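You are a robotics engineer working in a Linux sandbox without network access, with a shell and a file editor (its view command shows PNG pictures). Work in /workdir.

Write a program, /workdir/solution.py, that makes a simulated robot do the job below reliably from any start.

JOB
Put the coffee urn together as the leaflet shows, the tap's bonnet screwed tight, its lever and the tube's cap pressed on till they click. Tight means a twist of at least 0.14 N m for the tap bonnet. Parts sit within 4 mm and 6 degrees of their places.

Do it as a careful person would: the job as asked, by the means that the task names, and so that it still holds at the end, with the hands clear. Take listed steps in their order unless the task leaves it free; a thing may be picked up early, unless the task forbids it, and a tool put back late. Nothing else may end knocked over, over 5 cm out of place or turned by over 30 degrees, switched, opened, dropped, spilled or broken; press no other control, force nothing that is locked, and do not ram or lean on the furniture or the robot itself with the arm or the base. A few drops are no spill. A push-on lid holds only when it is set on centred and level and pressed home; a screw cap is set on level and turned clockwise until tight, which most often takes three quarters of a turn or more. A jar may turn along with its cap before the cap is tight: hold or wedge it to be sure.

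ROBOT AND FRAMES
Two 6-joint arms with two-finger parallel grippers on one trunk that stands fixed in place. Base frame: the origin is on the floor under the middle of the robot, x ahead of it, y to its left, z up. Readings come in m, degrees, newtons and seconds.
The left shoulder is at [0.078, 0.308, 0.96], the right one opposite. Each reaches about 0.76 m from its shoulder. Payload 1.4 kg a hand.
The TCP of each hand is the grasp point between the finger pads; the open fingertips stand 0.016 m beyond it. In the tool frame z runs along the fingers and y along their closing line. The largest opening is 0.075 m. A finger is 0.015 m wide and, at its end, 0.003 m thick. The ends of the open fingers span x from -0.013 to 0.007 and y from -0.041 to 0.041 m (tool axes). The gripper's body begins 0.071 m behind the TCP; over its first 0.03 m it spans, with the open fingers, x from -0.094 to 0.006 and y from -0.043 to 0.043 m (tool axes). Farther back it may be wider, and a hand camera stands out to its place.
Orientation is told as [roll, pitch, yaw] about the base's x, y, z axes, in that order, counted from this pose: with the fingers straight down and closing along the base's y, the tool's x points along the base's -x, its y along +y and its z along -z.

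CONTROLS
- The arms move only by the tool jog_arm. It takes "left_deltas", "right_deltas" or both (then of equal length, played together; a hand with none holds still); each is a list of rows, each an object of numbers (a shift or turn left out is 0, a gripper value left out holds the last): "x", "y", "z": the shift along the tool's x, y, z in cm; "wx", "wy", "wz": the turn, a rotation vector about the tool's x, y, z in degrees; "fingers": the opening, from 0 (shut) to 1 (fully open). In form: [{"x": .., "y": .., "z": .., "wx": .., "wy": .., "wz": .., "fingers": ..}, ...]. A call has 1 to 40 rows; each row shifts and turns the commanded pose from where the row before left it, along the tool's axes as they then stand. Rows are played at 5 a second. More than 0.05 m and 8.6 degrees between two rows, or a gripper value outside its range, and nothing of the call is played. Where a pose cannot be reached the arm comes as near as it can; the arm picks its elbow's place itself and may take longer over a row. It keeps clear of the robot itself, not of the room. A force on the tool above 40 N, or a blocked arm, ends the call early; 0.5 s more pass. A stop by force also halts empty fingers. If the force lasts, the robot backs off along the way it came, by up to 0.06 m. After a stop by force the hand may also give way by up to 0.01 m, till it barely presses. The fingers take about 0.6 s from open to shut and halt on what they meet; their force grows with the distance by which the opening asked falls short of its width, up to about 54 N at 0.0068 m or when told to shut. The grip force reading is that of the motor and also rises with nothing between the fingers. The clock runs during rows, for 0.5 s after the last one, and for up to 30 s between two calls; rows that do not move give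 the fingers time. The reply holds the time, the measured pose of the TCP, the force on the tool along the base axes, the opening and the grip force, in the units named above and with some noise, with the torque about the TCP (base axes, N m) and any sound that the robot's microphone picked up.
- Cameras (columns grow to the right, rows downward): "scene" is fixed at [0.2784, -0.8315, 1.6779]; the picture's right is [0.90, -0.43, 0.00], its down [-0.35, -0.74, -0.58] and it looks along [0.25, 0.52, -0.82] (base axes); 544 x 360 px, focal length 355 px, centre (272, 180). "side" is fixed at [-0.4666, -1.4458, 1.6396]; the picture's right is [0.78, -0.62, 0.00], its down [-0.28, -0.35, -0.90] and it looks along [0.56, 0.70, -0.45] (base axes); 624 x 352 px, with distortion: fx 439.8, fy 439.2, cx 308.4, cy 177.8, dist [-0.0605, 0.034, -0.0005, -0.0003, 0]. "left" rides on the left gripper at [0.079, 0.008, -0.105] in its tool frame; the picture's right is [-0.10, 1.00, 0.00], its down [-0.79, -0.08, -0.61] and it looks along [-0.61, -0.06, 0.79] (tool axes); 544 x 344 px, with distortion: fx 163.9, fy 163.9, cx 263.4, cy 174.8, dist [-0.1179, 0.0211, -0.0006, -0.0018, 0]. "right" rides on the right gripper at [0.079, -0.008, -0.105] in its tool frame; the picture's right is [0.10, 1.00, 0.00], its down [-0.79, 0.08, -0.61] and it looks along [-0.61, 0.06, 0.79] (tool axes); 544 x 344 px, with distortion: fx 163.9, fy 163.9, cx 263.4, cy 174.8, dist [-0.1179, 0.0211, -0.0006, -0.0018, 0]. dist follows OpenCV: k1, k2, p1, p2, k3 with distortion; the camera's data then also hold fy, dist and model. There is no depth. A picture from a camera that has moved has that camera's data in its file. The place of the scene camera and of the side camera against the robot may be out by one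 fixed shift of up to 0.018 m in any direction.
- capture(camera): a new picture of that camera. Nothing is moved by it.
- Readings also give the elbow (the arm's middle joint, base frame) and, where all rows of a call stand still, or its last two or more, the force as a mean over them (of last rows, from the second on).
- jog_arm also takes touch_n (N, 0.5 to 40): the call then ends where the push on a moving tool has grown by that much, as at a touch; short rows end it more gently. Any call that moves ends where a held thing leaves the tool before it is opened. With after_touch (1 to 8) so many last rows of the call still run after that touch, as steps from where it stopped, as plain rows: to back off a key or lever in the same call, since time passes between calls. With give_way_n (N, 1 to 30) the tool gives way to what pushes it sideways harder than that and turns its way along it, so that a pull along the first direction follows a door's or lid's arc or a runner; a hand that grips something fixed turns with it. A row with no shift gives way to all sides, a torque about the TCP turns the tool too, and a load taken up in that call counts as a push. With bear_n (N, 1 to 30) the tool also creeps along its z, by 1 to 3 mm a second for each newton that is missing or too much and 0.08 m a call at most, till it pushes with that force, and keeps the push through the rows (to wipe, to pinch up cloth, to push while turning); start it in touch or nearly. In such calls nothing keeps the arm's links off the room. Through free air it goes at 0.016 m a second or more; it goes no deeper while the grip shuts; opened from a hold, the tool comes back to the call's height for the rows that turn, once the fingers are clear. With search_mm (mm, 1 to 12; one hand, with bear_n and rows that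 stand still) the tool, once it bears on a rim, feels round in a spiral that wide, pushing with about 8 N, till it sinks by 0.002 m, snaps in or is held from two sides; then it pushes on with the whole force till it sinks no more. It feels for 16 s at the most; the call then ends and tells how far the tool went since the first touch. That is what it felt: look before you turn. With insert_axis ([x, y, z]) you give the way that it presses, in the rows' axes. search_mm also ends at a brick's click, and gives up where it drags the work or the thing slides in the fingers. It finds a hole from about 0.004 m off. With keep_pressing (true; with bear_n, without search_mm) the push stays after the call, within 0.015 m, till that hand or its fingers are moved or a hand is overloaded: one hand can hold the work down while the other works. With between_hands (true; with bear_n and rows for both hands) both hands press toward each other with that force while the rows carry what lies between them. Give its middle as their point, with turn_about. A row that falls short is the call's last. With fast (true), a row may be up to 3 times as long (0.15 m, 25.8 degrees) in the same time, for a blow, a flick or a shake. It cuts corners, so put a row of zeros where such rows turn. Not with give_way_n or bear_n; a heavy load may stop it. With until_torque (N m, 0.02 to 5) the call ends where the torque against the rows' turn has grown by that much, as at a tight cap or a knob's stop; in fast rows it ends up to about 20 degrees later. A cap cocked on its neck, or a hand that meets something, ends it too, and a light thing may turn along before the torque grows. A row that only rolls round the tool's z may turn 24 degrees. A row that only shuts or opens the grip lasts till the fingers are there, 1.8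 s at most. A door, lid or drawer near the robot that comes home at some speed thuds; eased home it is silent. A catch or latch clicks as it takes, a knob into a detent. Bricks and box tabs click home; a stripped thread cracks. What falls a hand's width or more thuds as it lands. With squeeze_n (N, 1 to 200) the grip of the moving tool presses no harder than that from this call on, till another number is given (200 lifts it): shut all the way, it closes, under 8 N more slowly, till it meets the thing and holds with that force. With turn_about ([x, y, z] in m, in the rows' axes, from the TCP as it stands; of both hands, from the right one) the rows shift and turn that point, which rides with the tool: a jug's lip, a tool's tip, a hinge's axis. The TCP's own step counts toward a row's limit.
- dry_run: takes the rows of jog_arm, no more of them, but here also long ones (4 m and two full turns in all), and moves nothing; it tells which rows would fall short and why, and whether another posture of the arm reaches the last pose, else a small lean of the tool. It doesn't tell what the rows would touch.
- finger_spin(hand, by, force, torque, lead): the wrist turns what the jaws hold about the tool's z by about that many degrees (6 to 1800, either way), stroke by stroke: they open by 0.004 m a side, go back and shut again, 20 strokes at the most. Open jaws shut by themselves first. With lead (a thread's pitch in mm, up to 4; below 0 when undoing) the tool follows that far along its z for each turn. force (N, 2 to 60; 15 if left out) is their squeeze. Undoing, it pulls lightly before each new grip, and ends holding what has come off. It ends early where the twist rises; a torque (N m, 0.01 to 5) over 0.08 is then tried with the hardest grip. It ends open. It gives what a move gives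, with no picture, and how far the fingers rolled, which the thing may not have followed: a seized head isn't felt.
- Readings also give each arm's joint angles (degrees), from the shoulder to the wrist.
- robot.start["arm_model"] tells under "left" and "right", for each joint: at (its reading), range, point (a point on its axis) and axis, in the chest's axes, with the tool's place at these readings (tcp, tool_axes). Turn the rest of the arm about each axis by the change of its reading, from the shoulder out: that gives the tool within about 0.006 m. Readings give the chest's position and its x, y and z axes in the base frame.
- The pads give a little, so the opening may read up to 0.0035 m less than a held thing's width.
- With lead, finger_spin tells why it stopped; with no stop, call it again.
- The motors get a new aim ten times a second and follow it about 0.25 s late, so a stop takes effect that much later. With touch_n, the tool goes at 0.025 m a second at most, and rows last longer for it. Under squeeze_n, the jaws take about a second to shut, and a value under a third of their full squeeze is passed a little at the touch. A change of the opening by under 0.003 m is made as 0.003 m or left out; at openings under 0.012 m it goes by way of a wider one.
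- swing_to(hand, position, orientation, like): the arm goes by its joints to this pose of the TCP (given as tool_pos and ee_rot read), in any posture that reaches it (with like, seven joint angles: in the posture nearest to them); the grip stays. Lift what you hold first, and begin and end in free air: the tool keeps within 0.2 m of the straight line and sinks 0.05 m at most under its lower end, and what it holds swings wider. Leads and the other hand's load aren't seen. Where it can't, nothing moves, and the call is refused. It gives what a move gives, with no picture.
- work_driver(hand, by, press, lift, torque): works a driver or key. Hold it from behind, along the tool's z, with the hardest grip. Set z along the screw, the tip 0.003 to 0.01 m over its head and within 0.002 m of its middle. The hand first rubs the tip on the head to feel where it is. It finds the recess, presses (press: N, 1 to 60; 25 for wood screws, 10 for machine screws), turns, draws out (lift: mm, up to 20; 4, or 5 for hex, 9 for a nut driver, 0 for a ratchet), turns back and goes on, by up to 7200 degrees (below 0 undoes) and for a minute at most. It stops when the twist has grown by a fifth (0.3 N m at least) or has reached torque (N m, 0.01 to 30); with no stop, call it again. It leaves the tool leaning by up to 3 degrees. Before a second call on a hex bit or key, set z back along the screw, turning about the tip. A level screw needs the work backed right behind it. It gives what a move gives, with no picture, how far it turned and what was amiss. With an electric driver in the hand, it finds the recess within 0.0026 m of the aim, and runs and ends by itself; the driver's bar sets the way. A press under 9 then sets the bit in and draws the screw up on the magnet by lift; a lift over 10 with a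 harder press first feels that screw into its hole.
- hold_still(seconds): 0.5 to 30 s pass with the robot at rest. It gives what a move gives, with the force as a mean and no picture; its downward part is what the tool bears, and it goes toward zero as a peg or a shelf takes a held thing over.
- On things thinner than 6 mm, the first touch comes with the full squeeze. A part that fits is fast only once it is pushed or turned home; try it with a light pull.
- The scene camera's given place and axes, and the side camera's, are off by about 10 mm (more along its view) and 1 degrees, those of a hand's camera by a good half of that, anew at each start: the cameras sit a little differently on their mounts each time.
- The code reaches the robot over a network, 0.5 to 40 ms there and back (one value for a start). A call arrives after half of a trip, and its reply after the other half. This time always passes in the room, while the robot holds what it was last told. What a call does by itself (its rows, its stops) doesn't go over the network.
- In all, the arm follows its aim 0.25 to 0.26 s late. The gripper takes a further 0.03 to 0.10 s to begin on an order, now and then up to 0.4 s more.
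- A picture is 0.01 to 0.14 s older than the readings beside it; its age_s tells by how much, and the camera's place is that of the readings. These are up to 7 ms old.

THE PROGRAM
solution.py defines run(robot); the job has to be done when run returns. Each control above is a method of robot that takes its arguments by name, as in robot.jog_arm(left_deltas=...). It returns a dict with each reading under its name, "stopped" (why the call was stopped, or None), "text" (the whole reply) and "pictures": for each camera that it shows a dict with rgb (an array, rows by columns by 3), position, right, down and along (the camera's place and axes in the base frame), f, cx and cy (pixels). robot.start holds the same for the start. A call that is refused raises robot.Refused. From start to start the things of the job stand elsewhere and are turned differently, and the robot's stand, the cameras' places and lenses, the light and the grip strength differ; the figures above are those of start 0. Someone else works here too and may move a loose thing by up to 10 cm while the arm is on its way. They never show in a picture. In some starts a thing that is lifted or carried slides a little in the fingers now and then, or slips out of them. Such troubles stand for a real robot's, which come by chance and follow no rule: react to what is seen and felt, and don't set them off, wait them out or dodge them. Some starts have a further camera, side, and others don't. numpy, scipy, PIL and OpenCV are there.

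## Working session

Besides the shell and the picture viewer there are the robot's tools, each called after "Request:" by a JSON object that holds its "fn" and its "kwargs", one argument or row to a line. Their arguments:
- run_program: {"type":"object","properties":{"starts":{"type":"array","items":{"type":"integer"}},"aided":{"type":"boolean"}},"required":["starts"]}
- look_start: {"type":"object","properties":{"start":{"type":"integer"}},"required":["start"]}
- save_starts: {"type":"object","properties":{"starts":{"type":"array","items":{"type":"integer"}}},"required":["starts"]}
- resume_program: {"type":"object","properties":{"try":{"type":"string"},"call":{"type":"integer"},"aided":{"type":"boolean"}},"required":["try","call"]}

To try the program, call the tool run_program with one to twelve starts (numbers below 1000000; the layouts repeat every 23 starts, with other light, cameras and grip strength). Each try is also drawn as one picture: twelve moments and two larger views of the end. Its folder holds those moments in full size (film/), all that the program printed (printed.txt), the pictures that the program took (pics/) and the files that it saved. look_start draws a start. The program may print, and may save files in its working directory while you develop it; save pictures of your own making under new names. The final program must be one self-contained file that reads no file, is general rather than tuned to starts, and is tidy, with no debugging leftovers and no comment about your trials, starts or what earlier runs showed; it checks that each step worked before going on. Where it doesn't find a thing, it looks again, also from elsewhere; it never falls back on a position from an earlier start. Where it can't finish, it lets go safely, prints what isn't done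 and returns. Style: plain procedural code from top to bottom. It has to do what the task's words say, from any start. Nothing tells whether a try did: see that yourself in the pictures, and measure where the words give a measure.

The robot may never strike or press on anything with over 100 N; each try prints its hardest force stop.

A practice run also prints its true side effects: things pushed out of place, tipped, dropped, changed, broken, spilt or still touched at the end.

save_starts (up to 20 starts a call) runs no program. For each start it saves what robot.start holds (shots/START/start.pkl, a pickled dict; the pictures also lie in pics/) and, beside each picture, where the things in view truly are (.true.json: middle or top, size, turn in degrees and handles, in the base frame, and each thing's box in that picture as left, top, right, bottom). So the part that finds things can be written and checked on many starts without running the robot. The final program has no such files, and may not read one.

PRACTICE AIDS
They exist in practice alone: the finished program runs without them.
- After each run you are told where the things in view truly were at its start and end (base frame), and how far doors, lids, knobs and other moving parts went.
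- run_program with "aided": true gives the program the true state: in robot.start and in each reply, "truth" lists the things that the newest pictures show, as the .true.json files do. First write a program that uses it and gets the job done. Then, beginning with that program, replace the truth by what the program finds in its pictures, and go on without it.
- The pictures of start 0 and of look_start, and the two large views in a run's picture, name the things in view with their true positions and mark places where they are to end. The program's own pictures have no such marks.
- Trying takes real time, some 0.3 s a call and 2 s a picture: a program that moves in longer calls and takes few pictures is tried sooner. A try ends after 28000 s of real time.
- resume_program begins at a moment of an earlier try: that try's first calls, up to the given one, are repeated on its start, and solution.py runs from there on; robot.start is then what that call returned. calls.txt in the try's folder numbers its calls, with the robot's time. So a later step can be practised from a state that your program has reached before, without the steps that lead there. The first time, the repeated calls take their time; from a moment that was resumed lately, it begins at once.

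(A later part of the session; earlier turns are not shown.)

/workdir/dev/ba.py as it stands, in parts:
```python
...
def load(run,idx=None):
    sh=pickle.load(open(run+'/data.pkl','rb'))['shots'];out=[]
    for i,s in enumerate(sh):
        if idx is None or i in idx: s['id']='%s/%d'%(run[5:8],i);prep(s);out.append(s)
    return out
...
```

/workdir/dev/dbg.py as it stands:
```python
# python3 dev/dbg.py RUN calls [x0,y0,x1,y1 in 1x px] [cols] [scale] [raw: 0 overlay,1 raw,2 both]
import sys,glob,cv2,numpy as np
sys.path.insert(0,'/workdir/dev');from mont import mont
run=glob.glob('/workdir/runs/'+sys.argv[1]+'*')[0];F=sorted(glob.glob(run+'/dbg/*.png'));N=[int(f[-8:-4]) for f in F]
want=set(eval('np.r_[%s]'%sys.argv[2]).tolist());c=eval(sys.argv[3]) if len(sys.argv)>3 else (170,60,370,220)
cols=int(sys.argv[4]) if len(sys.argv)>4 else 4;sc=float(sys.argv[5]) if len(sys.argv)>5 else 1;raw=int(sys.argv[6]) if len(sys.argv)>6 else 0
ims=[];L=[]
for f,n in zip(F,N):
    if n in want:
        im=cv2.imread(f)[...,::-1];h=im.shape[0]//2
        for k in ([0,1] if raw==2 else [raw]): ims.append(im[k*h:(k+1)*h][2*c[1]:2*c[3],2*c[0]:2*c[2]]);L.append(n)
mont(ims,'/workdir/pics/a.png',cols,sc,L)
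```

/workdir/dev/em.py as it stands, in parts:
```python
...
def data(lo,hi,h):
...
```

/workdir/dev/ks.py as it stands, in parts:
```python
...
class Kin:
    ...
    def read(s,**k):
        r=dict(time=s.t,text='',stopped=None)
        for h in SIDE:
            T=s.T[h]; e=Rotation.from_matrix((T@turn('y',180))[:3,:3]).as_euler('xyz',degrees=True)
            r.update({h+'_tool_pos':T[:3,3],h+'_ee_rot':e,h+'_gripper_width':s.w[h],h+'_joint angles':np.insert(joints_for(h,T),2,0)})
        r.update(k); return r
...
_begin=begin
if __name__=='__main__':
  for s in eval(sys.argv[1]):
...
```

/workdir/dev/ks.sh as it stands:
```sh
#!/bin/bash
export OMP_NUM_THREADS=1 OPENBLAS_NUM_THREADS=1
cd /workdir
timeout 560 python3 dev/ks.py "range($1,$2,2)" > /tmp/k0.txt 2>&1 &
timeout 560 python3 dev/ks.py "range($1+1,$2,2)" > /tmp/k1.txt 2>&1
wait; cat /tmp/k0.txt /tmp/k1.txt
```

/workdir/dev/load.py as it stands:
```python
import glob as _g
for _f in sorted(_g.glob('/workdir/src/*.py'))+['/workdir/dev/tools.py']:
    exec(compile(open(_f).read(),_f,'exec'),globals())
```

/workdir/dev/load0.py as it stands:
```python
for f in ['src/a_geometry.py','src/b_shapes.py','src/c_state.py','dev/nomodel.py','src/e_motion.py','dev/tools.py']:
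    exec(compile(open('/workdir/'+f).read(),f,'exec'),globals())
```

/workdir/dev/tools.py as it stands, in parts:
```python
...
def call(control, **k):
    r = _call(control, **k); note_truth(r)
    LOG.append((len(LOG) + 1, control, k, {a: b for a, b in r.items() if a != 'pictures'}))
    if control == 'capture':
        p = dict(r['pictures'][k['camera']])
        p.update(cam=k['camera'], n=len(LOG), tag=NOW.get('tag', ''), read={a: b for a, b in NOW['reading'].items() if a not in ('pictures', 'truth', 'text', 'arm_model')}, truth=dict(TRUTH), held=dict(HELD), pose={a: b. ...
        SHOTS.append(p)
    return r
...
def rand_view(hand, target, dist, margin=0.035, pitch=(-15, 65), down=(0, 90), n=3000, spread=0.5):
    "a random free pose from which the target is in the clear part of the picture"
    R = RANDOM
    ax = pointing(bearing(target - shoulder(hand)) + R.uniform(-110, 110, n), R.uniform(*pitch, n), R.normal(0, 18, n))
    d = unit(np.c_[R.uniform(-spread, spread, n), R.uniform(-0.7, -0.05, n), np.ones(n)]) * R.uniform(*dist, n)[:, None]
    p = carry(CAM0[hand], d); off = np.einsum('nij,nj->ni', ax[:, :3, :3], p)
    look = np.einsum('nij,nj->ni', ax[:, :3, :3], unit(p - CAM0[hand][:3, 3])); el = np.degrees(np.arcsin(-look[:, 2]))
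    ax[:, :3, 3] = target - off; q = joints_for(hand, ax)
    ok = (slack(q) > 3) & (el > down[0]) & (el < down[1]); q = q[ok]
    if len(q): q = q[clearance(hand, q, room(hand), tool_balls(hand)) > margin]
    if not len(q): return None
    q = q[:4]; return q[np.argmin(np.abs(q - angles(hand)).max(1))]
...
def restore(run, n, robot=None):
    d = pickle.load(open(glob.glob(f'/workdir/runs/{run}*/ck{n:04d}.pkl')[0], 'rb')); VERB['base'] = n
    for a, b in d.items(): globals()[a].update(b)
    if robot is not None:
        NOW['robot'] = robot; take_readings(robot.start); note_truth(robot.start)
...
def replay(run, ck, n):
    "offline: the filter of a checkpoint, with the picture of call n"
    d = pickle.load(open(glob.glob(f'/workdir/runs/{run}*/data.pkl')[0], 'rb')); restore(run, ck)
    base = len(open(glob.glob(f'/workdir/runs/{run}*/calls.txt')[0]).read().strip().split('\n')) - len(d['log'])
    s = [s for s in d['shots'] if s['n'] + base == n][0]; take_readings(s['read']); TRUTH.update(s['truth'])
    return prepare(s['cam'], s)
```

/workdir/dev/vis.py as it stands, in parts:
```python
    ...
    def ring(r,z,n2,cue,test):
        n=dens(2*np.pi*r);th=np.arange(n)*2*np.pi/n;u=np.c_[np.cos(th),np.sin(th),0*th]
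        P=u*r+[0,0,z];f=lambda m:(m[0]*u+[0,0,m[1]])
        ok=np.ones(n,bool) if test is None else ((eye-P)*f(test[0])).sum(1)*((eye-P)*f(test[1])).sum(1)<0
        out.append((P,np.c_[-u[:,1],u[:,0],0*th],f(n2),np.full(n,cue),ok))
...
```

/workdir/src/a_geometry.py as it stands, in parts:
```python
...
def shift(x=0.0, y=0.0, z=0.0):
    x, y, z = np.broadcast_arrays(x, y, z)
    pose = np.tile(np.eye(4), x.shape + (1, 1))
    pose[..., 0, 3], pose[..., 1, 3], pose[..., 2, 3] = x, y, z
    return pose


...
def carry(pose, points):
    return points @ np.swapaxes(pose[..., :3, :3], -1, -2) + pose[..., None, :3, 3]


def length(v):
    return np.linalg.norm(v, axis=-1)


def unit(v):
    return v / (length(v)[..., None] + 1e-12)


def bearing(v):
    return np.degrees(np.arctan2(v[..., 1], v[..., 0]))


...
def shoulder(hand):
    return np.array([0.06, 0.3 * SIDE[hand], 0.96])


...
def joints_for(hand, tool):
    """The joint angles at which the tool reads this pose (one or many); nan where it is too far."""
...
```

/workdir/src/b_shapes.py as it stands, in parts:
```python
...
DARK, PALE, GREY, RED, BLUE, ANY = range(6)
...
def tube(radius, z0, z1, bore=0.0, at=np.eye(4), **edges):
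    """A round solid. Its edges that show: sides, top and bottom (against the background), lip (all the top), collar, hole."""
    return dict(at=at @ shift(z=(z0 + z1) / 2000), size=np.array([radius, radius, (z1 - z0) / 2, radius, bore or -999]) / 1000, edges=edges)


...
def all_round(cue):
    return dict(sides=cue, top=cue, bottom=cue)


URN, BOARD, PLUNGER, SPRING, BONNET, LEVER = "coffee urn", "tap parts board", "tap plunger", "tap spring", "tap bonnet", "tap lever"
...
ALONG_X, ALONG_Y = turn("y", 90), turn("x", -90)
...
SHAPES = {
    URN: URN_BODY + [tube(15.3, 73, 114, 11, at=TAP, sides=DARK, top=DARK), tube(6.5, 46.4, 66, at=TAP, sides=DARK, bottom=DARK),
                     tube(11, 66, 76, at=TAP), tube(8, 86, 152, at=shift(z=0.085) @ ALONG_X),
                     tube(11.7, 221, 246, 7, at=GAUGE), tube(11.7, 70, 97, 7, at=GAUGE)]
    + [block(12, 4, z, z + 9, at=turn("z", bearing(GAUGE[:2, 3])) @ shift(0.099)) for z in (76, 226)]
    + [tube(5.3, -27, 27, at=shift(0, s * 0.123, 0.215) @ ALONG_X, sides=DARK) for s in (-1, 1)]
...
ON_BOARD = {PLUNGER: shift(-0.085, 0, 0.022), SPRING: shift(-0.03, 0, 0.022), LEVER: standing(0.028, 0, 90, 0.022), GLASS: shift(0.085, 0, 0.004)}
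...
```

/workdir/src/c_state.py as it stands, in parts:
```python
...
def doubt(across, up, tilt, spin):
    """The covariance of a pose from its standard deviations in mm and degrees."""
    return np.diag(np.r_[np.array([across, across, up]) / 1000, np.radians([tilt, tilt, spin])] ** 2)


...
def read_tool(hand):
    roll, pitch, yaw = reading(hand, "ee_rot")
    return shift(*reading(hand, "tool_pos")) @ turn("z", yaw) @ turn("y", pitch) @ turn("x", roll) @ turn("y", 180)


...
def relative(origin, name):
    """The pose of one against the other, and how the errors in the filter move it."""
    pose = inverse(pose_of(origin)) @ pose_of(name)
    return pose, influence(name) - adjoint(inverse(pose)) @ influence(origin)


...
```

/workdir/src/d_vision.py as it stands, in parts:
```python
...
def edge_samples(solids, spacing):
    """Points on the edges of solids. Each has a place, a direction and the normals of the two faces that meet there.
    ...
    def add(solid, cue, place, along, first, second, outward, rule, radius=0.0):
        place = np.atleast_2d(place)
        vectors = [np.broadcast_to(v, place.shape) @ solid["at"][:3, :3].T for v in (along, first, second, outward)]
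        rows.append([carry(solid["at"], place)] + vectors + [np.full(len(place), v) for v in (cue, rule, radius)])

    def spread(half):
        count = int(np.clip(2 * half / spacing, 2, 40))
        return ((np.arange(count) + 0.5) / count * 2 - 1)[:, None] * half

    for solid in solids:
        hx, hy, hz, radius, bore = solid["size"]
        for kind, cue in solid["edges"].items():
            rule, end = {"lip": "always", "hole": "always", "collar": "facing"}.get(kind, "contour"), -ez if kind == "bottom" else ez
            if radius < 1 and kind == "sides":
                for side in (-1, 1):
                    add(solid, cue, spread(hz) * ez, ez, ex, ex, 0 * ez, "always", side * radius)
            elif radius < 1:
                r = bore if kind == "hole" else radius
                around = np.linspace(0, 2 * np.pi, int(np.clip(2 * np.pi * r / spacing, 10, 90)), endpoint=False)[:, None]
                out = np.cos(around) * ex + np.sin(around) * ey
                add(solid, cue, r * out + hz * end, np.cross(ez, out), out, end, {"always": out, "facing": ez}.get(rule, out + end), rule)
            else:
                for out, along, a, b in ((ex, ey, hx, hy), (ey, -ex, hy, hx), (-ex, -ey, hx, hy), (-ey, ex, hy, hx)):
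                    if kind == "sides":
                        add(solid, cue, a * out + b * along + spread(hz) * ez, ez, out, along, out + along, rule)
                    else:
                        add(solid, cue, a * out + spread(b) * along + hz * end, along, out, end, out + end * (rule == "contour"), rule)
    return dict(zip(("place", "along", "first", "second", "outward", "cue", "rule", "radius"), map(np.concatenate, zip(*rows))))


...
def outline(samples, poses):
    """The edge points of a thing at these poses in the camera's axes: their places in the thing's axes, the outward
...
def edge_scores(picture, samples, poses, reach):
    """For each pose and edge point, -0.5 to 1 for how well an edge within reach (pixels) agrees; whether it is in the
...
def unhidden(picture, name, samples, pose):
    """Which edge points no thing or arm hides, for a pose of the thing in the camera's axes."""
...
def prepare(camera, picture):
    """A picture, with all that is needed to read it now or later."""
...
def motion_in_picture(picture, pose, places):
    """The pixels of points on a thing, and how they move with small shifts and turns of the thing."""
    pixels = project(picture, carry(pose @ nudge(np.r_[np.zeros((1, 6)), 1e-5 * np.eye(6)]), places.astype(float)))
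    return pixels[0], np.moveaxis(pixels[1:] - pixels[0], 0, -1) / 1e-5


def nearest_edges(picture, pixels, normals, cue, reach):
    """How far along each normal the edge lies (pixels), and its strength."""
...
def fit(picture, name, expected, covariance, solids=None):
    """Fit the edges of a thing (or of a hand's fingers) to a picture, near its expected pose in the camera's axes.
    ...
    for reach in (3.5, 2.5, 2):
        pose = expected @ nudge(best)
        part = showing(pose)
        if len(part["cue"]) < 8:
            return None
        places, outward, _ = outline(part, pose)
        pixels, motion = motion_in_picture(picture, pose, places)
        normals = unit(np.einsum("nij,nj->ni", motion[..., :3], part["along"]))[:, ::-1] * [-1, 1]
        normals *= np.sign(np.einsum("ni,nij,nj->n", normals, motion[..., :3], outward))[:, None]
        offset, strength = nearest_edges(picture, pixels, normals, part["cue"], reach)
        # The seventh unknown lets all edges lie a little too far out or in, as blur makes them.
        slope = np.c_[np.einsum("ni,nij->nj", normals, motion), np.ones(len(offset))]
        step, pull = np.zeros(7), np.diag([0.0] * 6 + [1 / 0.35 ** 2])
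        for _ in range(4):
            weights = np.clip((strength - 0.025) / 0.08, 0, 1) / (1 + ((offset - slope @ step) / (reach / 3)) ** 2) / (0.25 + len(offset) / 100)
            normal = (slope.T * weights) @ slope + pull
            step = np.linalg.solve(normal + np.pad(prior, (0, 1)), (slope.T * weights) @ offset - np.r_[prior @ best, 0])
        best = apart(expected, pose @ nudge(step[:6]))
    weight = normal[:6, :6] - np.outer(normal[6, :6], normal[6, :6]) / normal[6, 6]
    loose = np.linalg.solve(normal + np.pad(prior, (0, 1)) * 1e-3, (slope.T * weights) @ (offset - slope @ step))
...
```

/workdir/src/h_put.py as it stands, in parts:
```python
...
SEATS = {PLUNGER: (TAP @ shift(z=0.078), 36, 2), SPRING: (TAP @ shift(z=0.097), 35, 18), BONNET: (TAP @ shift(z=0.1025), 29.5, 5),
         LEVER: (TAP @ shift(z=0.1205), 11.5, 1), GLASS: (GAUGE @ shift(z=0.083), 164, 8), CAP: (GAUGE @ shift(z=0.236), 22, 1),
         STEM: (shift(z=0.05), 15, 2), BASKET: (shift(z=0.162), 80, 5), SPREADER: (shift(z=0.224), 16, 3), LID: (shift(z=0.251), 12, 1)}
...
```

```bash
cd /workdir && sed -i 's/CAP: (GAUGE @ shift(z=0.236), 22, 1)/CAP: (GAUGE @ shift(z=0.238), 21, 7)/' src/h_put.py && cat > dev/t8.py <<'E'
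exec(open('/workdir/dev/load.py').read())
LAY=pickle.load(open('/workdir/dev/layouts.pkl','rb'))
names=[URN,BOARD,BONNET,CAP,STEM,BASKET,SPREADER,LID]
print('   '+' '.join('%-14s'%n.split()[-1] for n in names))
for s in range(23):
    out=[]
    for n in names:
        p=LAY[s][n]; d=[length(p[:2,3]-shoulder(h)[:2]) for h in SIDE]
        out.append('%.2f %.2f%s'%(d[0],d[1],' %4.0f'%bearing(p[:,0]) if n==URN else '     '))
    print('%2d'%s,' '.join(out))
E
python3 dev/t8.py; dev/ks.sh 0 23
```

```text
   urn            board          bonnet         cap            stem           basket         plate          lid           
 0 0.78 0.68 -179 0.46 0.61      0.53 0.69      0.70 0.40      0.54 0.47      0.91 0.61      1.00 0.54      0.71 0.85     
 1 0.69 0.68   83 0.38 0.69      0.49 0.46      0.62 0.31      0.72 0.56      0.91 0.63      0.81 0.44      0.60 0.91     
 2 0.64 0.74 -174 0.36 0.66      0.42 0.84      0.48 0.48      0.76 0.36      0.73 0.57      0.84 0.51      0.63 0.94     
 3 0.69 0.68  174 0.35 0.61      0.55 0.34      0.63 0.44      0.64 0.28      0.78 0.52      0.90 0.43      0.67 0.88     
 4 0.56 0.70    6 0.34 0.70      0.44 0.91      0.54 0.48      0.61 0.38      0.68 0.59      0.82 0.53      0.56 0.89     
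 5 0.64 0.72   88 0.29 0.69      0.37 0.66      0.44 0.44      0.39 0.57      0.68 0.57      0.80 0.47      0.59 0.95     
 6 0.75 0.69  104 0.38 0.62      0.60 0.45      0.50 0.44      0.66 0.39      0.84 0.57      0.92 0.47      0.61 0.85     
 7 0.66 0.66 -177 0.37 0.75      0.48 0.69      0.41 0.50      0.68 0.46      0.85 0.64      0.91 0.52      0.58 0.91     
 8 0.61 0.69   93 0.29 0.64      0.37 0.75      0.40 0.52      0.64 0.44      0.77 0.61      0.77 0.41      0.56 0.92     
 9 0.65 0.68 -105 0.36 0.69      0.56 0.42      0.68 0.44      0.61 0.28      0.90 0.59      0.88 0.41      0.65 0.90     
10 0.76 0.67  176 0.45 0.57      0.43 0.74      0.55 0.39      0.66 0.34      0.81 0.51      0.94 0.50      0.67 0.85     
11 0.77 0.67  179 0.41 0.65      0.55 0.46      0.88 0.49      0.68 0.37      0.90 0.62      1.01 0.56      0.73 0.87     
12 0.69 0.82 -138 0.40 0.68      0.47 0.90      0.60 0.43      0.53 0.51      0.81 0.64      0.75 0.46      0.70 1.06     
13 0.52 0.94   55 0.21 0.80      0.29 0.87      0.27 0.81      0.31 0.73      0.46 0.67      0.68 0.70      0.56 1.12     
14 0.69 0.82  -80 0.42 0.73      0.44 0.56      0.45 0.49      0.63 0.44      0.81 0.62      0.76 0.39      0.69 1.00     
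15 0.69 0.65    2 0.44 0.69      0.60 0.47      0.56 0.51      0.74 0.42      0.89 0.63      0.96 0.54      0.69 0.87     
16 0.71 0.66 -178 0.36 0.65      0.48 0.43      0.60 0.33      0.75 0.40      0.83 0.52      0.97 0.50      0.60 0.83     
17 0.69 0.64  -18 0.41 0.68      0.45 0.55      0.54 0.42      0.73 0.39      0.86 0.59      0.93 0.50      0.60 0.79     
18 0.63 0.68  173 0.34 0.70      0.44 0.81      0.48 0.42      0.87 0.55      0.76 0.57      0.64 0.38      0.65 0.93     
19 0.79 0.75   94 0.41 0.69      0.49 0.57      0.62 0.40      0.61 0.50      0.87 0.69      0.96 0.54      0.62 0.92     
20 0.70 0.69  -92 0.38 0.64      0.38 0.48      0.65 0.43      0.67 0.36      0.82 0.56      0.96 0.55      0.63 0.87     
21 0.69 0.60 -173 0.33 0.56      0.40 0.77      0.52 0.37      0.64 0.29      0.87 0.55      0.92 0.44      0.61 0.75     
22 0.70 0.63 -172 0.36 0.62      0.62 0.32      0.74 0.42      0.72 0.27      0.83 0.54      0.99 0.51      0.74 0.90     
0 FAIL Trouble('the tap lever does not go in') 325s sim 9s cpu R:stem25 (down 0.48 -0.42) R:urn40 (tap 0.53 -0.10 -177) L:plun30 L:spri35 L:bonn30 ...........L:leve50
2 FAIL Trouble('the tap lever does not go in') 332s sim 10s cpu L:cap25 (down 0.54 0.26) R:urn50 (tap 0.47 0.01 -159) L:plun30 L:spri35 L:bonn25 ...........L:leve30
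4 FAIL Trouble('there is no way to move the coffee basket') 21s sim 3s cpu R:cap15 (down 0.50 -0.24)
6 FAIL Trouble('the tap lever does not go in') 309s sim 5s cpu R:urn80 (handle 0.56 -0.02 79) L:plun30 L:spri35 L:bonn40 .................L:leve35
8 FAIL Trouble('the tap lever does not go in') 298s sim 6s cpu R:urn70 (handle 0.52 0.00 115) L:plun30 L:spri35 L:bonn30 .................L:leve30
10 FAIL Trouble('the tap lever does not go in') 316s sim 9s cpu R:cap5 (down 0.40 -0.40) L:urn40 (tap 0.48 -0.12 170) L:plun30 L:spri35 L:bonn20 ............L:leve50
12 FAIL Trouble('the tap lever does not go in') 355s sim 12s cpu R:stem80 (down 0.66 -0.38) R:urn70 (tap 0.65 0.09 -136) R:urn30 (tap 0.53 -0.00 -142) L:plun30 L:spri35 L:bonn30 ..............L:leve50
14 FAIL Trouble('the tap lever does not go in') 374s sim 15s cpu R:stem30 (down 0.58 -0.44) R:bask40 (down 0.62 -0.30) L:urn45 (handle 0.65 0.15 -89) R:urn70 (tap 0.56 -0.01 -144) R:urn69 (handle 0.53 -0.05 172) L:plun30 L:spri35 L:bonn30 ..........L:leve50
16 FAIL Trouble('the tap lever does not go in') 297s sim 7s cpu L:urn60 (tap 0.54 -0.01 159) L:plun30 L:spri35 R:bonn40 ...........L:leve50
18 FAIL Trouble('the tap lever does not go in') 291s sim 7s cpu R:urn40 (tap 0.50 0.04 -176) L:plun30 L:spri35 L:bonn30 .........L:leve50
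20 FAIL Trouble('the tap lever does not go in') 330s sim 9s cpu R:urn57 (handle 0.58 0.04 -116) R:urn60 (tap 0.53 0.00 -135) L:plun30 L:spri35 R:bonn30 ...........L:leve50
22 FAIL Trouble('the tap lever does not go in') 291s sim 7s cpu L:urn60 (tap 0.54 -0.06 173) L:plun30 L:spri35 R:bonn30 .........L:leve50
1 FAIL Trouble('the tap lever does not go in') 352s sim 6s cpu R:urn48 (handle 0.57 -0.03 91) L:plun30 L:spri35 L:bonn40 .............................L:leve35
3 FAIL Trouble('the tap lever does not go in') 291s sim 7s cpu L:urn50 (tap 0.54 -0.02 -177) L:plun30 L:spri35 R:bonn30 .........L:leve50
5 FAIL Trouble('the tap lever does not go in') 342s sim 7s cpu R:bask25 (down 0.48 -0.18) L:urn44 (handle 0.52 0.03 104) L:plun25 L:spri30 L:bonn30 .......................L:leve30
7 FAIL Trouble('the tap lever does not go in') 290s sim 7s cpu L:urn70 (tap 0.54 -0.01 -173) L:plun30 L:spri35 L:bonn30 .........L:leve50
9 FAIL Trouble('the tap lever does not go in') 304s sim 7s cpu R:urn40 (tap 0.52 -0.00 -165) L:plun30 L:spri30 R:bonn40 .........L:leve50
11 FAIL Trouble('the tap lever does not go in') 315s sim 10s cpu R:bonn30 (down 0.52 -0.34) R:urn50 (tap 0.52 -0.08 167) L:plun30 L:spri30 R:bonn30 .........L:leve50
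13 FAIL Trouble('the tap lever does not go in') 288s sim 4s cpu L:urn28 (handle 0.46 0.48 118) L:plun20 L:spri35 L:bonn30 ..............L:leve10
15 FAIL Trouble('the tap lever does not go in') 378s sim 11s cpu R:bonn25 (down 0.56 -0.26) R:cap35 (down 0.50 -0.40) L:urn71 (handle 0.62 -0.06 53) L:urn71 (handle 0.52 -0.09 115) L:plun30 L:spri30 R:bonn45 ...............L:leve50
17 FAIL Trouble('the tap lever does not go in') 333s sim 9s cpu R:cap10 (down 0.50 -0.24) L:urn69 (handle 0.59 -0.05 45) L:urn71 (handle 0.52 -0.05 78) L:plun30 L:spri35 L:bonn45 .............L:leve30
19 FAIL Trouble('the tap lever does not go in') 393s sim 8s cpu R:stem25 (down 0.50 -0.30) R:urn45 (handle 0.54 -0.07 81) L:plun30 L:spri35 L:bonn45 ......................................L:leve30
21 FAIL Trouble('the tap lever does not go in') 300s sim 7s cpu R:urn70 (tap 0.52 -0.08 167) L:plun30 L:spri35 L:bonn20 ..............L:leve40
```

```bash
cd /workdir && python3 dev/dbg.py 026 "128,132,156,163" "(60,0,480,300)" 2 1 0
```

```text
(no output)
```

View /workdir/pics/a.png

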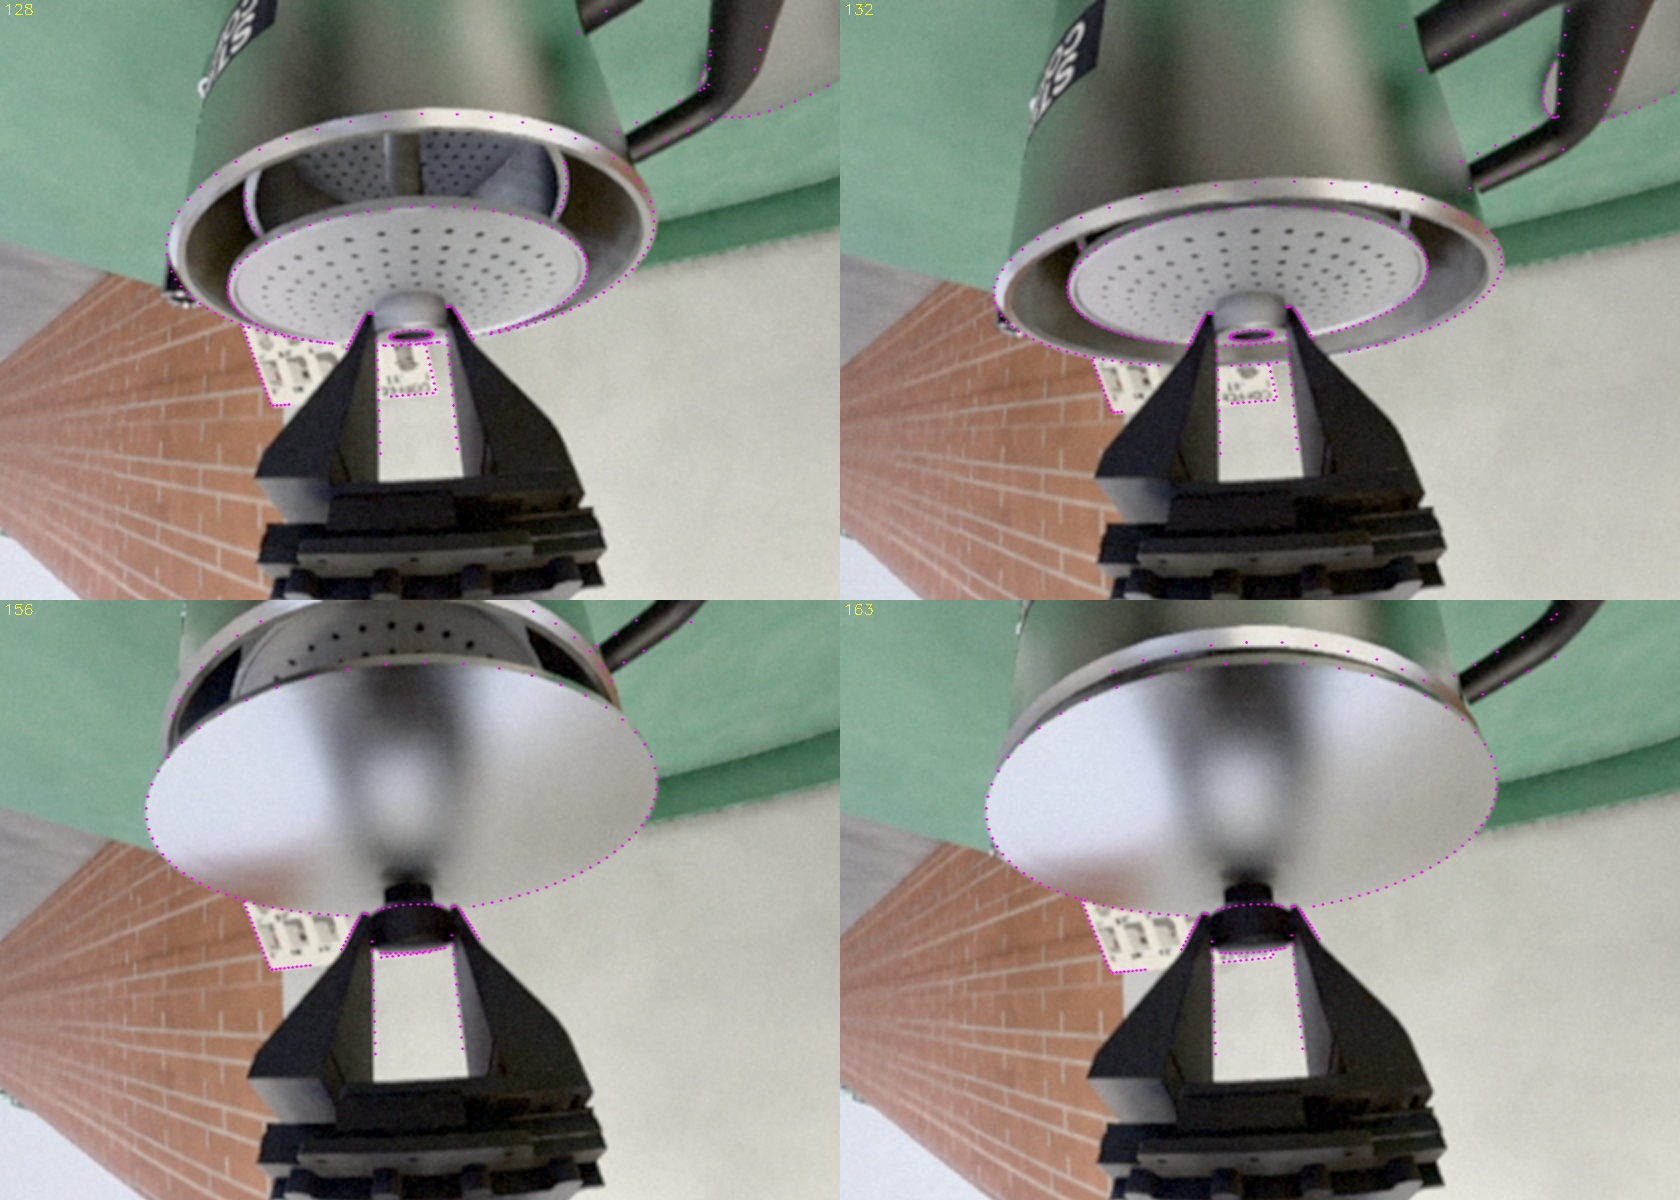

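```bash
cd /workdir && python3 - <<'E'
p='src/d_vision.py'; s=open(p).read()
s=s.replace('''            elif radius < 1:
                r = bore if kind == "hole" else radius
                around = np.linspace(0, 2 * np.pi, int(np.clip(2 * np.pi * r / spacing, 10, 90)), endpoint=False)[:, None]
                out = np.cos(around) * ex + np.sin(around) * ey
                add(solid, cue, r * out + hz * end, np.cross(ez, out), out, end, {"always": out, "facing": ez}.get(rule, out + end), rule)
''','''            elif radius < 1 and kind == "bead":
                for side in (-1, 1):
                    add(solid, cue, (radius - hz) * ring(radius), np.cross(ez, ring(radius)), ex, ex, 0 * ez, "always", side * hz)
            elif radius < 1:
                r = bore if kind == "hole" else radius
                out = ring(r)
                add(solid, cue, r * out + hz * end, np.cross(ez, out), out, end, {"always": out, "facing": ez}.get(rule, out + end), rule)
''')
s=s.replace('''    for solid in solids:
        hx, hy, hz, radius, bore = solid["size"]
''','''    def ring(r):
        around = np.linspace(0, 2 * np.pi, int(np.clip(2 * np.pi * r / spacing, 10, 90)), endpoint=False)[:, None]
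        return np.cos(around) * ex + np.sin(around) * ey

    for solid in solids:
        hx, hy, hz, radius, bore = solid["size"]
''')
open(p,'w').write(s)
p='src/b_shapes.py'; s=open(p).read()
s=s.replace("lip (all the top), collar, hole.","lip (all the top), collar, hole, bead (a rolled rim).")
open(p,'w').write(s)
E
cat > dev/shp.py <<'E'
# shape refinement: python3 dev/shp.py
exec(open('/workdir/dev/load.py').read())
def gather(runs,name,every=1,maxd=0.4):
    out=[]
    for run in runs:
      for folder in glob.glob(f'/workdir/runs/{run}*'):
        if not os.path.exists(folder+'/data.pkl'): continue
        d=pickle.load(open(folder+'/data.pkl','rb')); base=len(open(folder+'/calls.txt').read().strip().split('\n'))-len(d['log'])
        cks=sorted(glob.glob(folder+'/ck*.pkl'))
        if not cks: continue
        for s in d['shots'][::every]:
            if s['cam'] not in SIDE or name not in s['pose']: continue
            ck=min(cks,key=lambda c:abs(int(c[-8:-4])-s['n']-base)); D=pickle.load(open(ck,'rb'))
            for a,b in D.items(): globals()[a].update(b)
            NOW['reading']=s['read']
            for h in SIDE: q=joints_for(h,read_tool(h)); NOW[h]=q
            POSE.update(s['pose']); HELD.clear(); HELD.update(s['held'])
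            if 'on' in s: ON.update(s['on']); BENT.update(s['bent'])
            else:
              for n in GRIPS:
                ON[n]=None if POSE[n][2,3]>0.7 else (BOARD if n in ON_BOARD and POSE[n][2,3]<0.03 and abs(POSE[n][1,3])<.01 else URN)
              for h,n in HELD.items(): ON[n]=h
            p=prepare(s['cam'],s); E=relative(p['camera'],name)[0]
            if length(carry(E,SKINS[name])).min()>maxd: continue
            p['state']=pickle.dumps((POSE,ON,BENT,HELD,{h:NOW[h] for h in SIDE})); p['E']=E; p['id']=(folder[-11:],s['n']+base); out.append(p)
    return out
def enter(p):
    a=pickle.loads(p['state'])
    for store,v in zip((POSE,ON,BENT,HELD),a): store.clear(); store.update(v)
    NOW.update(a[4])
def refine(pics,name,make,x,cov,rounds=4,sd=1.0):
    x=np.array(x,float); x0=x.copy(); n=len(x)
    for it in range(rounds):
        SHAPES[name]=make(x); H=np.eye(n)/sd**2; g=(x0-x)/sd**2; shares=[]
        for p in pics:
            enter(p); f=fit(p,name,p['E'],cov)
            if not f or f['share']<0.35 or f['count']<40: continue
            shares.append(f['share']); pose=f['pose']; S_=edge_samples(make(x),0.005)
            keep=edge_scores(p,S_,pose,1)[1]&unhidden(p,name,S_,pose); part={k:v[keep] for k,v in S_.items()}
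            if keep.sum()<20: continue
            pl,outw,_=outline(part,pose); px,m=motion_in_picture(p,pose,pl)
            nr=unit(np.einsum("nij,nj->ni",m[...,:3],part["along"]))[:,::-1]*[-1,1]; nr*=np.sign(np.einsum("ni,nij,nj->n",nr,m[...,:3],outw))[:,None]
            off,st=nearest_edges(p,px,nr,part['cue'],3.5); J=[]
            for k in range(n):
                S2=edge_samples(make(x+1e-4*np.eye(n)[k]),0.005); p2={a:v[keep] for a,v in S2.items()}
                J.append(np.einsum('ni,nij,nj->n',nr,m[...,:3],(p2['place']-part['place'])+(np.abs(p2['radius'])-np.abs(part['radius']))[:,None]*outw)/1e-4)
            A=np.c_[np.einsum("ni,nij->nj",nr,m),np.array(J).T]; w=np.clip((st-.025)/.08,0,1)/(1+(off/1.2)**2)/(0.25+len(off)/100)
            N=(A.T*w)@A; b=(A.T*w)@off; P=np.linalg.inv(N[:6,:6]+np.linalg.inv(cov))
            H+=N[6:,6:]-N[6:,:6]@P@N[:6,6:]; g+=b[6:]-N[6:,:6]@P@b[:6]
        print(np.round(x,1),'share %.3f'%np.mean(shares),'low',np.round(np.sort(shares)[:6],2),len(shares),flush=True); x+=1.4*np.linalg.solve(H,g)
    print('sd',np.round(np.sqrt(np.diag(np.linalg.inv(H))),2)); return x
if __name__=='__main__':
    pics=gather(['018','024','025','026','027'],URN,2); print(len(pics))
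    old=SHAPES[URN]; 
    def make(x):
        R,z,rho,br,by,bz,pr,px,pz=x
        return [tube(R+rho,z-rho,z+rho,86,bead=ANY)]+old[1:11]+[tube(br,-25,25,at=shift(0,s*by/1000,bz/1000)@ALONG_X,sides=DARK) for s in (-1,1)]+[
            tube(pr,-13,13,at=shift(k*px/1000,s*0.102,pz/1000)@ALONG_Y,sides=DARK) for s in (-1,1) for k in (-1,1)]
    print('old',np.mean([f['share'] for p in pics for _ in [enter(p)] for f in [fit(p,URN,p['E'],doubt(2,2,.5,.5))] if f and f['count']>=40]))
    refine(pics,URN,make,[89.5,258,2.2,6,123,215,4.5,31,215],doubt(2,2,.5,.5),6,2)
E
sed -i "s/held=dict(HELD), pose=/held=dict(HELD), on=dict(ON), bent=dict(BENT), pose=/" dev/tools.py
time python3 dev/shp.py
```

```text
37
old 0.6756576511619161
[ 89.5 258.    2.2   6.  123.  215.    4.5  31.  215. ] share 0.692 low [0.45 0.48 0.54 0.57 0.58 0.59] 26
[ 90.3 258.4   1.7   6.2 123.1 215.1   4.7  30.6 215. ] share 0.737 low [0.57 0.61 0.62 0.64 0.66 0.66] 25
[ 90.4 258.6   1.6   6.2 122.9 215.2   5.2  30.3 215. ] share 0.763 low [0.63 0.63 0.66 0.68 0.69 0.69] 25
[ 90.5 258.8   1.5   6.2 122.6 215.3   5.6  30.5 215.3] share 0.771 low [0.67 0.67 0.68 0.68 0.69 0.7 ] 25
[ 90.5 258.9   1.4   6.2 122.5 215.5   5.9  30.8 215.6] share 0.780 low [0.69 0.7  0.71 0.71 0.71 0.73] 25
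[ 90.6 258.9   1.4   6.2 122.4 215.7   6.   30.9 215.8] share 0.785 low [0.71 0.72 0.72 0.72 0.73 0.73] 25
sd [0.29 0.33 0.03 0.07 0.36 0.37 0.08 0.2  0.34]
real	0m21.482s
user	0m21.315s
sys	0m0.316s
```

```bash
cd /workdir && cat > dev/shp2.py <<'E'
__name__='x'; exec(open('/workdir/dev/shp.py').read())
import sys
which=sys.argv[1]
if which=='urn':
    pics=gather(['011','012','014','017','018','024','025','026','027'],URN,3); print(len(pics)); old=SHAPES[URN]
    def make(x):
        R,z,rho,br,by,bz,px,baseR,baseH,tx,tR,t0,t1,sR,s0=x; T=shift(tx/1000)
        return [tube(R+rho,z-rho,z+rho,86,bead=ANY),old[1],tube(baseR,0,baseH,sides=DARK,bottom=DARK,collar=DARK),
          tube(tR,t0,t1,11,at=T,sides=DARK,top=DARK),tube(sR,s0,66,at=T,sides=DARK,bottom=DARK)]+old[5:11]+[tube(br,-25,25,at=shift(0,s*by/1000,bz/1000)@ALONG_X,sides=DARK) for s in (-1,1)]+[
            tube(br,-13,13,at=shift(k*px/1000,s*0.102,bz/1000)@ALONG_Y,sides=DARK) for s in (-1,1) for k in (-1,1)]
    refine(pics,URN,make,[90.6,258.9,1.4,6.1,122.3,215.7,31,93.4,53,165.01,15.3,73,114,6.5,46.4],doubt(2,2,.5,.5),5,1)
if which=='basket':
    pics=gather(['017','018','024','025','026','027'],BASKET,1,0.25); print(len(pics)); old=SHAPES[BASKET]
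    print('old',np.mean([f['share'] for p in pics for _ in [enter(p)] for f in [fit(p,BASKET,p['E'],doubt(2,2,.5,.5))] if f and f['count']>=40]))
    def make(x):
        R,z,rho,wr,w0,hr,hz=x
        return [tube(R+rho,z-rho,z+rho,66,bead=ANY),tube(wr,w0,59,66,sides=ANY,bottom=ANY),old[2],tube(9,3,hz,hr,hole=DARK)]
    refine(pics,BASKET,make,[69.4,61.3,1.3,69.3,1.5,5.2,70.5],doubt(2,2,.5,.5),5,1)
E
export OMP_NUM_THREADS=1 OPENBLAS_NUM_THREADS=1; (python3 dev/shp2.py urn > /tmp/a.txt 2>&1 &  python3 dev/shp2.py basket > /tmp/b.txt 2>&1; wait); cat /tmp/a.txt /tmp/b.txt
```

```text
33
[ 90.6 258.9   1.4   6.1 122.3 215.7  31.   93.4  53.  165.   15.3  73.  114.    6.5  46.4] share 0.807 low [0.69 0.7  0.71 0.71 0.73 0.75] 25
[ 90.4 259.1   1.4   6.1 121.9 216.   30.9  93.3  54.2 165.1  15.   73.  114.8   6.8  47.3] share 0.825 low [0.7  0.73 0.74 0.76 0.76 0.76] 25
[ 90.4 259.    1.4   6.1 121.9 215.9  30.9  93.2  54.  165.   15.   73.  114.7   6.7  47.2] share 0.825 low [0.7  0.71 0.73 0.75 0.76 0.76] 26
[ 90.5 258.9   1.4   6.1 121.8 215.8  30.9  93.2  54.  165.   15.   73.  114.7   6.6  47.2] share 0.821 low [0.64 0.7  0.72 0.75 0.76 0.76] 25
[ 90.4 259.    1.4   6.1 121.8 215.8  30.9  93.2  54.  164.9  15.   73.  114.7   6.6  47.2] share 0.821 low [0.66 0.7  0.71 0.74 0.75 0.76] 25
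sd [0.28 0.32 0.03 0.06 0.34 0.31 0.22 0.22 0.23 0.48 0.13 1.   0.49 0.21 0.57]
34
old 0.4916577036081681
[69.4 61.3  1.3 69.3  1.5  5.2 70.5] share 0.625 low [0.51 0.53 0.54 0.54 0.64 0.67] 9
[68.9 61.3  0.6 69.6  2.1  4.7 69.8] share 0.763 low [0.62 0.69 0.7  0.72 0.73 0.78] 10
[68.5 61.4  0.  69.3  1.7  4.8 70. ] share 0.789 low [0.65 0.7  0.73 0.74 0.83 0.83] 9
[68.1 61.4  0.  69.5  1.8  4.7 70. ] share 0.796 low [0.61 0.68 0.75 0.77 0.82 0.86] 9
[67.9 61.5 -0.  69.6  1.7  4.8 70. ] share 0.821 low [0.68 0.74 0.77 0.81 0.85 0.86] 9
sd [0.25 0.45 0.04 0.29 0.52 0.38 0.48]
```

```bash
cd /workdir && grep -n -i basket runs/025*/notes.txt | cut -c1-200 | head -30; ls runs/025*/dbg
```

```text
1:85 130s look right basket 0.83/100/0 urn 0.63/142/1 !lid 0.00/8/0
2:87 132s look right basket 0.64/101/3 urn 0.63/101/3 lid 0.79/19/0
3:92 136s look right basket 0.63/79/0 urn 0.58/77/7 lid 1.00/20/1
4:92 136s TAKEN right pitch 50 coffee basket est in urn [-46.8 273.9  27.8] tilt 1.0 | true in urn [-49.8 273.3] z [25. 99.] tilt 1 yaw 106 F [1.1, 0.5, -2.7] w 17.5  
5:94 143s look right !basket 0.08/79/0 urn 0.68/119/5 board 1.00/41/0 !lever 0.19/21/0 tube 0.93/43/0 bonnet 0.78/18/0
6:96 144s look right !basket 0.08/76/0 urn 0.63/128/2 board 1.00/43/1 !lever 0.15/20/0 tube 0.93/45/0 bonnet 0.79/14/0
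7:98 145s look right !basket 0.08/76/0 urn 0.58/143/2 board 1.00/43/1 !lever 0.14/21/0 tube 0.91/47/0 bonnet 0.73/15/0
8:100 148s lowered left -1.3 coffee basket est in urn [ -1.6  -1.5 221.4] tilt 0.4 | true in urn [-2.8 -1.2] z [215. 293.] tilt 2 yaw 133 F [-0.4, -0.4, -1.4] w 17.5  
9:101 148s look right !basket 0.09/76/2 !urn 0.55/146/2 board 1.00/50/0 !lever 0.14/22/0 tube 0.88/56/0 bonnet 0.86/14/1
10:103 152s lowered left -0.6 coffee basket est in urn [ -1.3  -1.3 192. ] tilt 0.4 | true in urn [-2.8 -1.2] z [187. 264.] tilt 2 yaw 133 F [2.0, 1.1, -1.2] w 17.5  
12:106 155s lowered left -0.1 coffee basket est in urn [ -1.3  -0.5 172.6] tilt 0.3 | true in urn [-2.5 -0.3] z [168. 244.] tilt 2 yaw 133 F [2.1, 0.9, -0.3] w 17.5  
14:108 156s lowered left 1.1 coffee basket est in urn [ -0.4   0.2 163.7] tilt 0.3 | true in urn [-1.6 -0.5] z [160. 234.] tilt 1 yaw 133 F [0.1, 0.7, 1.1] w 17.5  
16:111 159s lowered left 11.3 coffee basket est in urn [ -1.4  -0.7 163.9] tilt 0.1 | true in urn [-2.5 -0.3] z [159. 236.] tilt 2 yaw 134 F [-2.6, -2.1, -3.3] w 17.3 stopped in row 3 (right hand): th
18:114 162s LET GO coffee basket est in urn [ -1.7  -0.6 164.3] tilt 0.1 | true in urn [0.9 0.9] z [162. 232.] tilt 0 yaw 134
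0085.png
0087.png
0092.png
0094.png
0096.png
0098.png
0101.png
0104.png
0107.png
0109.png
0112.png
0115.png
0119.png
0121.png
```

```bash
cd /workdir && python3 dev/dbg.py 025 "85,87,92,96" "(110,20,440,260)" 2 1.2 1
```

```text
(no output)
```

View /workdir/pics/a.png

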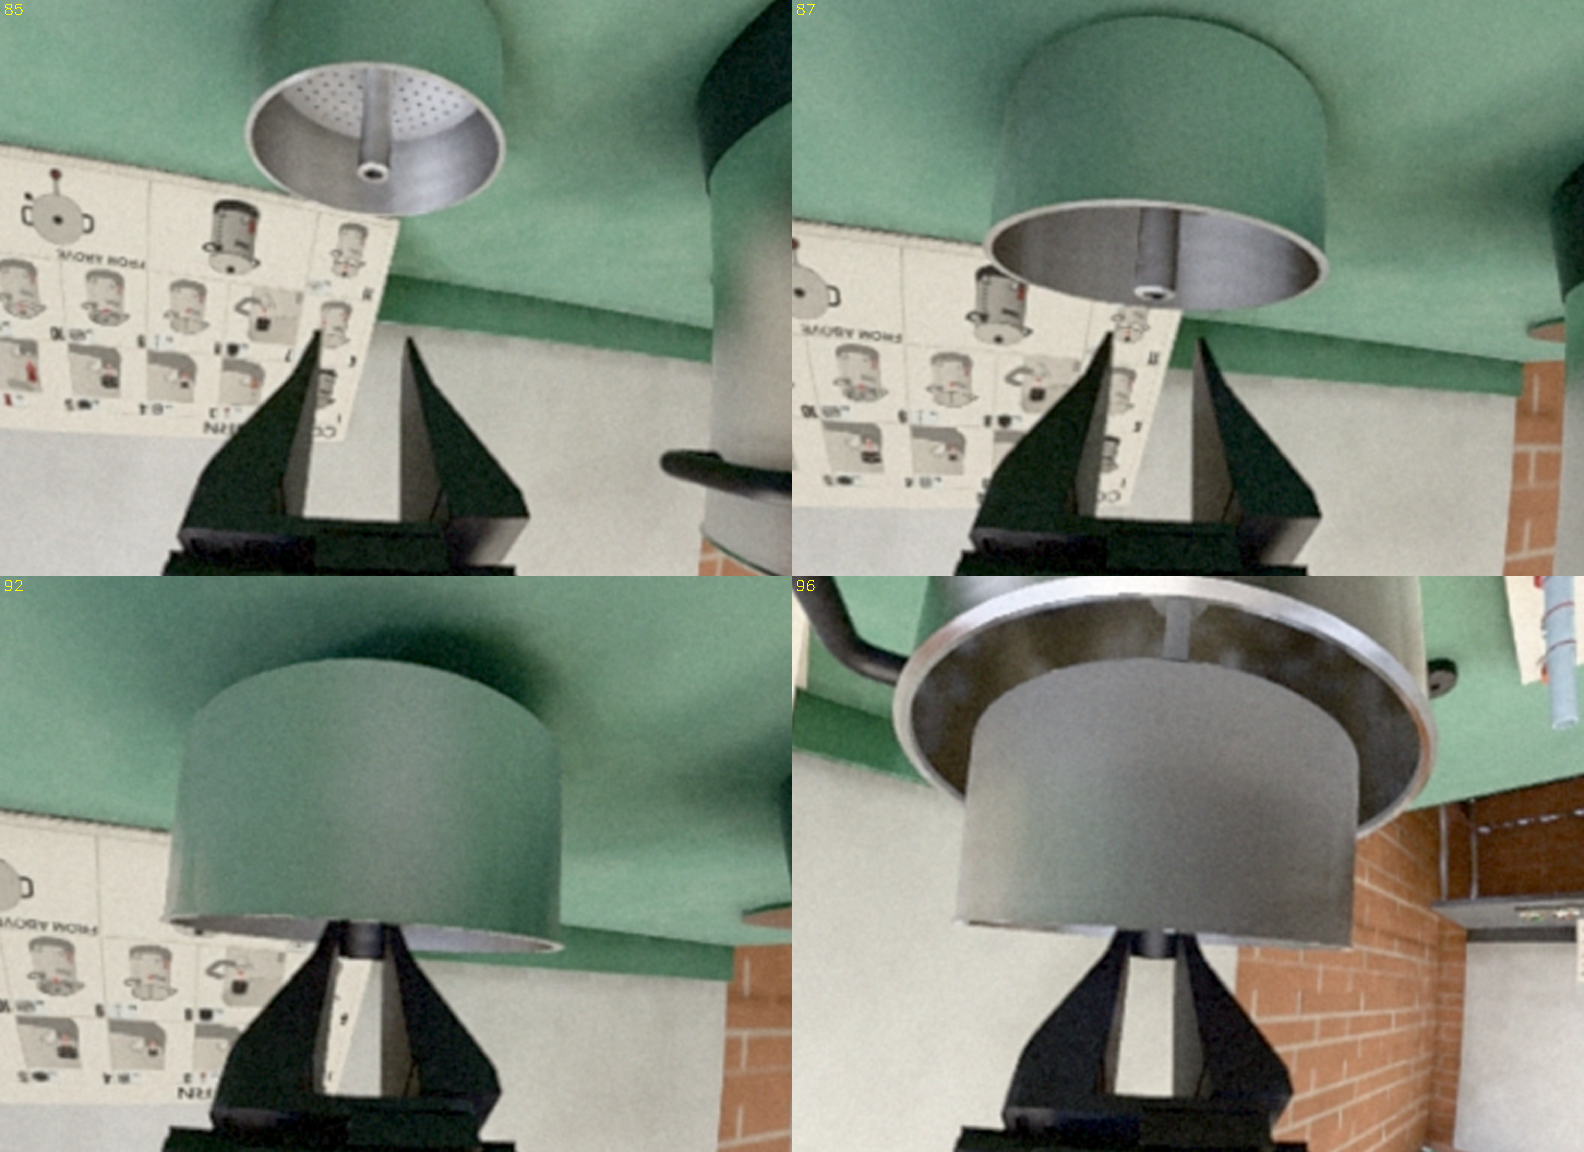

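```bash
cd /workdir && cat >> dev/shp2.py <<'E'
if which=='basket2':
    pics=[p for p in gather(['017','018','024','025','026','027'],BASKET,1,0.25) if p['E'][:3,2]@unit(-p['E'][:3,3])>0.45]; print(len(pics)); old=SHAPES[BASKET]
    def make(x):
        R,z,b,hr,hz=x
        return [tube(R,z-2.5,z,b,lip=ANY,hole=DARK),old[1],old[2],tube(9,3,hz,hr,hole=DARK)]
    refine(pics,BASKET,make,[70.6,62.5,67.7,4.8,70.3],doubt(2,2,.5,.5),5,1)
if which=='lid':
    pics=gather(['026'],LID,1,0.2); print(len(pics)); old=SHAPES[LID]
    def make(x):
        R,z,kr,k0,k1=x
        return [tube(R,0,z,lip=ANY)]+old[1:4]+[tube(kr,k0,k1,**all_round(DARK))]
    refine(pics,LID,make,[94.3,11.6,16.9,33.4,48],doubt(2,2,.5,.5),5,1)
E
export OMP_NUM_THREADS=1 OPENBLAS_NUM_THREADS=1; (python3 dev/shp2.py lid > /tmp/a.txt 2>&1 &  python3 dev/shp2.py basket2 > /tmp/b.txt 2>&1; wait); cat /tmp/a.txt /tmp/b.txt
```

```text
9
[94.3 11.6 16.9 33.4 48. ] share 0.727 low [0.67 0.7  0.72 0.73 0.73 0.73] 8
[94.4 12.1 16.9 33.6 47.4] share 0.727 low [0.7  0.71 0.71 0.71 0.72 0.72] 8
[94.4 12.  17.  33.5 47.5] share 0.727 low [0.7  0.71 0.72 0.72 0.72 0.72] 8
[94.4 12.  17.  33.5 47.5] share 0.726 low [0.7  0.71 0.71 0.71 0.72 0.72] 8
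[94.5 12.  17.  33.5 47.5] share 0.726 low [0.7  0.71 0.71 0.71 0.72 0.72] 8
sd [0.39 0.49 0.28 0.48 0.47]
17
[70.6 62.5 67.7  4.8 70.3] share 0.853 low [0.79 0.83 0.88 0.91] 4
[70.5 62.3 67.2  4.7 70.6] share 0.853 low [0.79 0.84 0.88 0.9 ] 4
[70.3 62.3 67.1  4.7 70.4] share 0.847 low [0.78 0.84 0.88 0.88] 4
[70.3 62.2 67.1  4.7 70.4] share 0.839 low [0.78 0.84 0.86 0.88] 4
[70.2 62.2 67.1  4.7 70.4] share 0.839 low [0.78 0.84 0.85 0.88] 4
sd [0.32 0.62 0.3  0.34 0.64]
```

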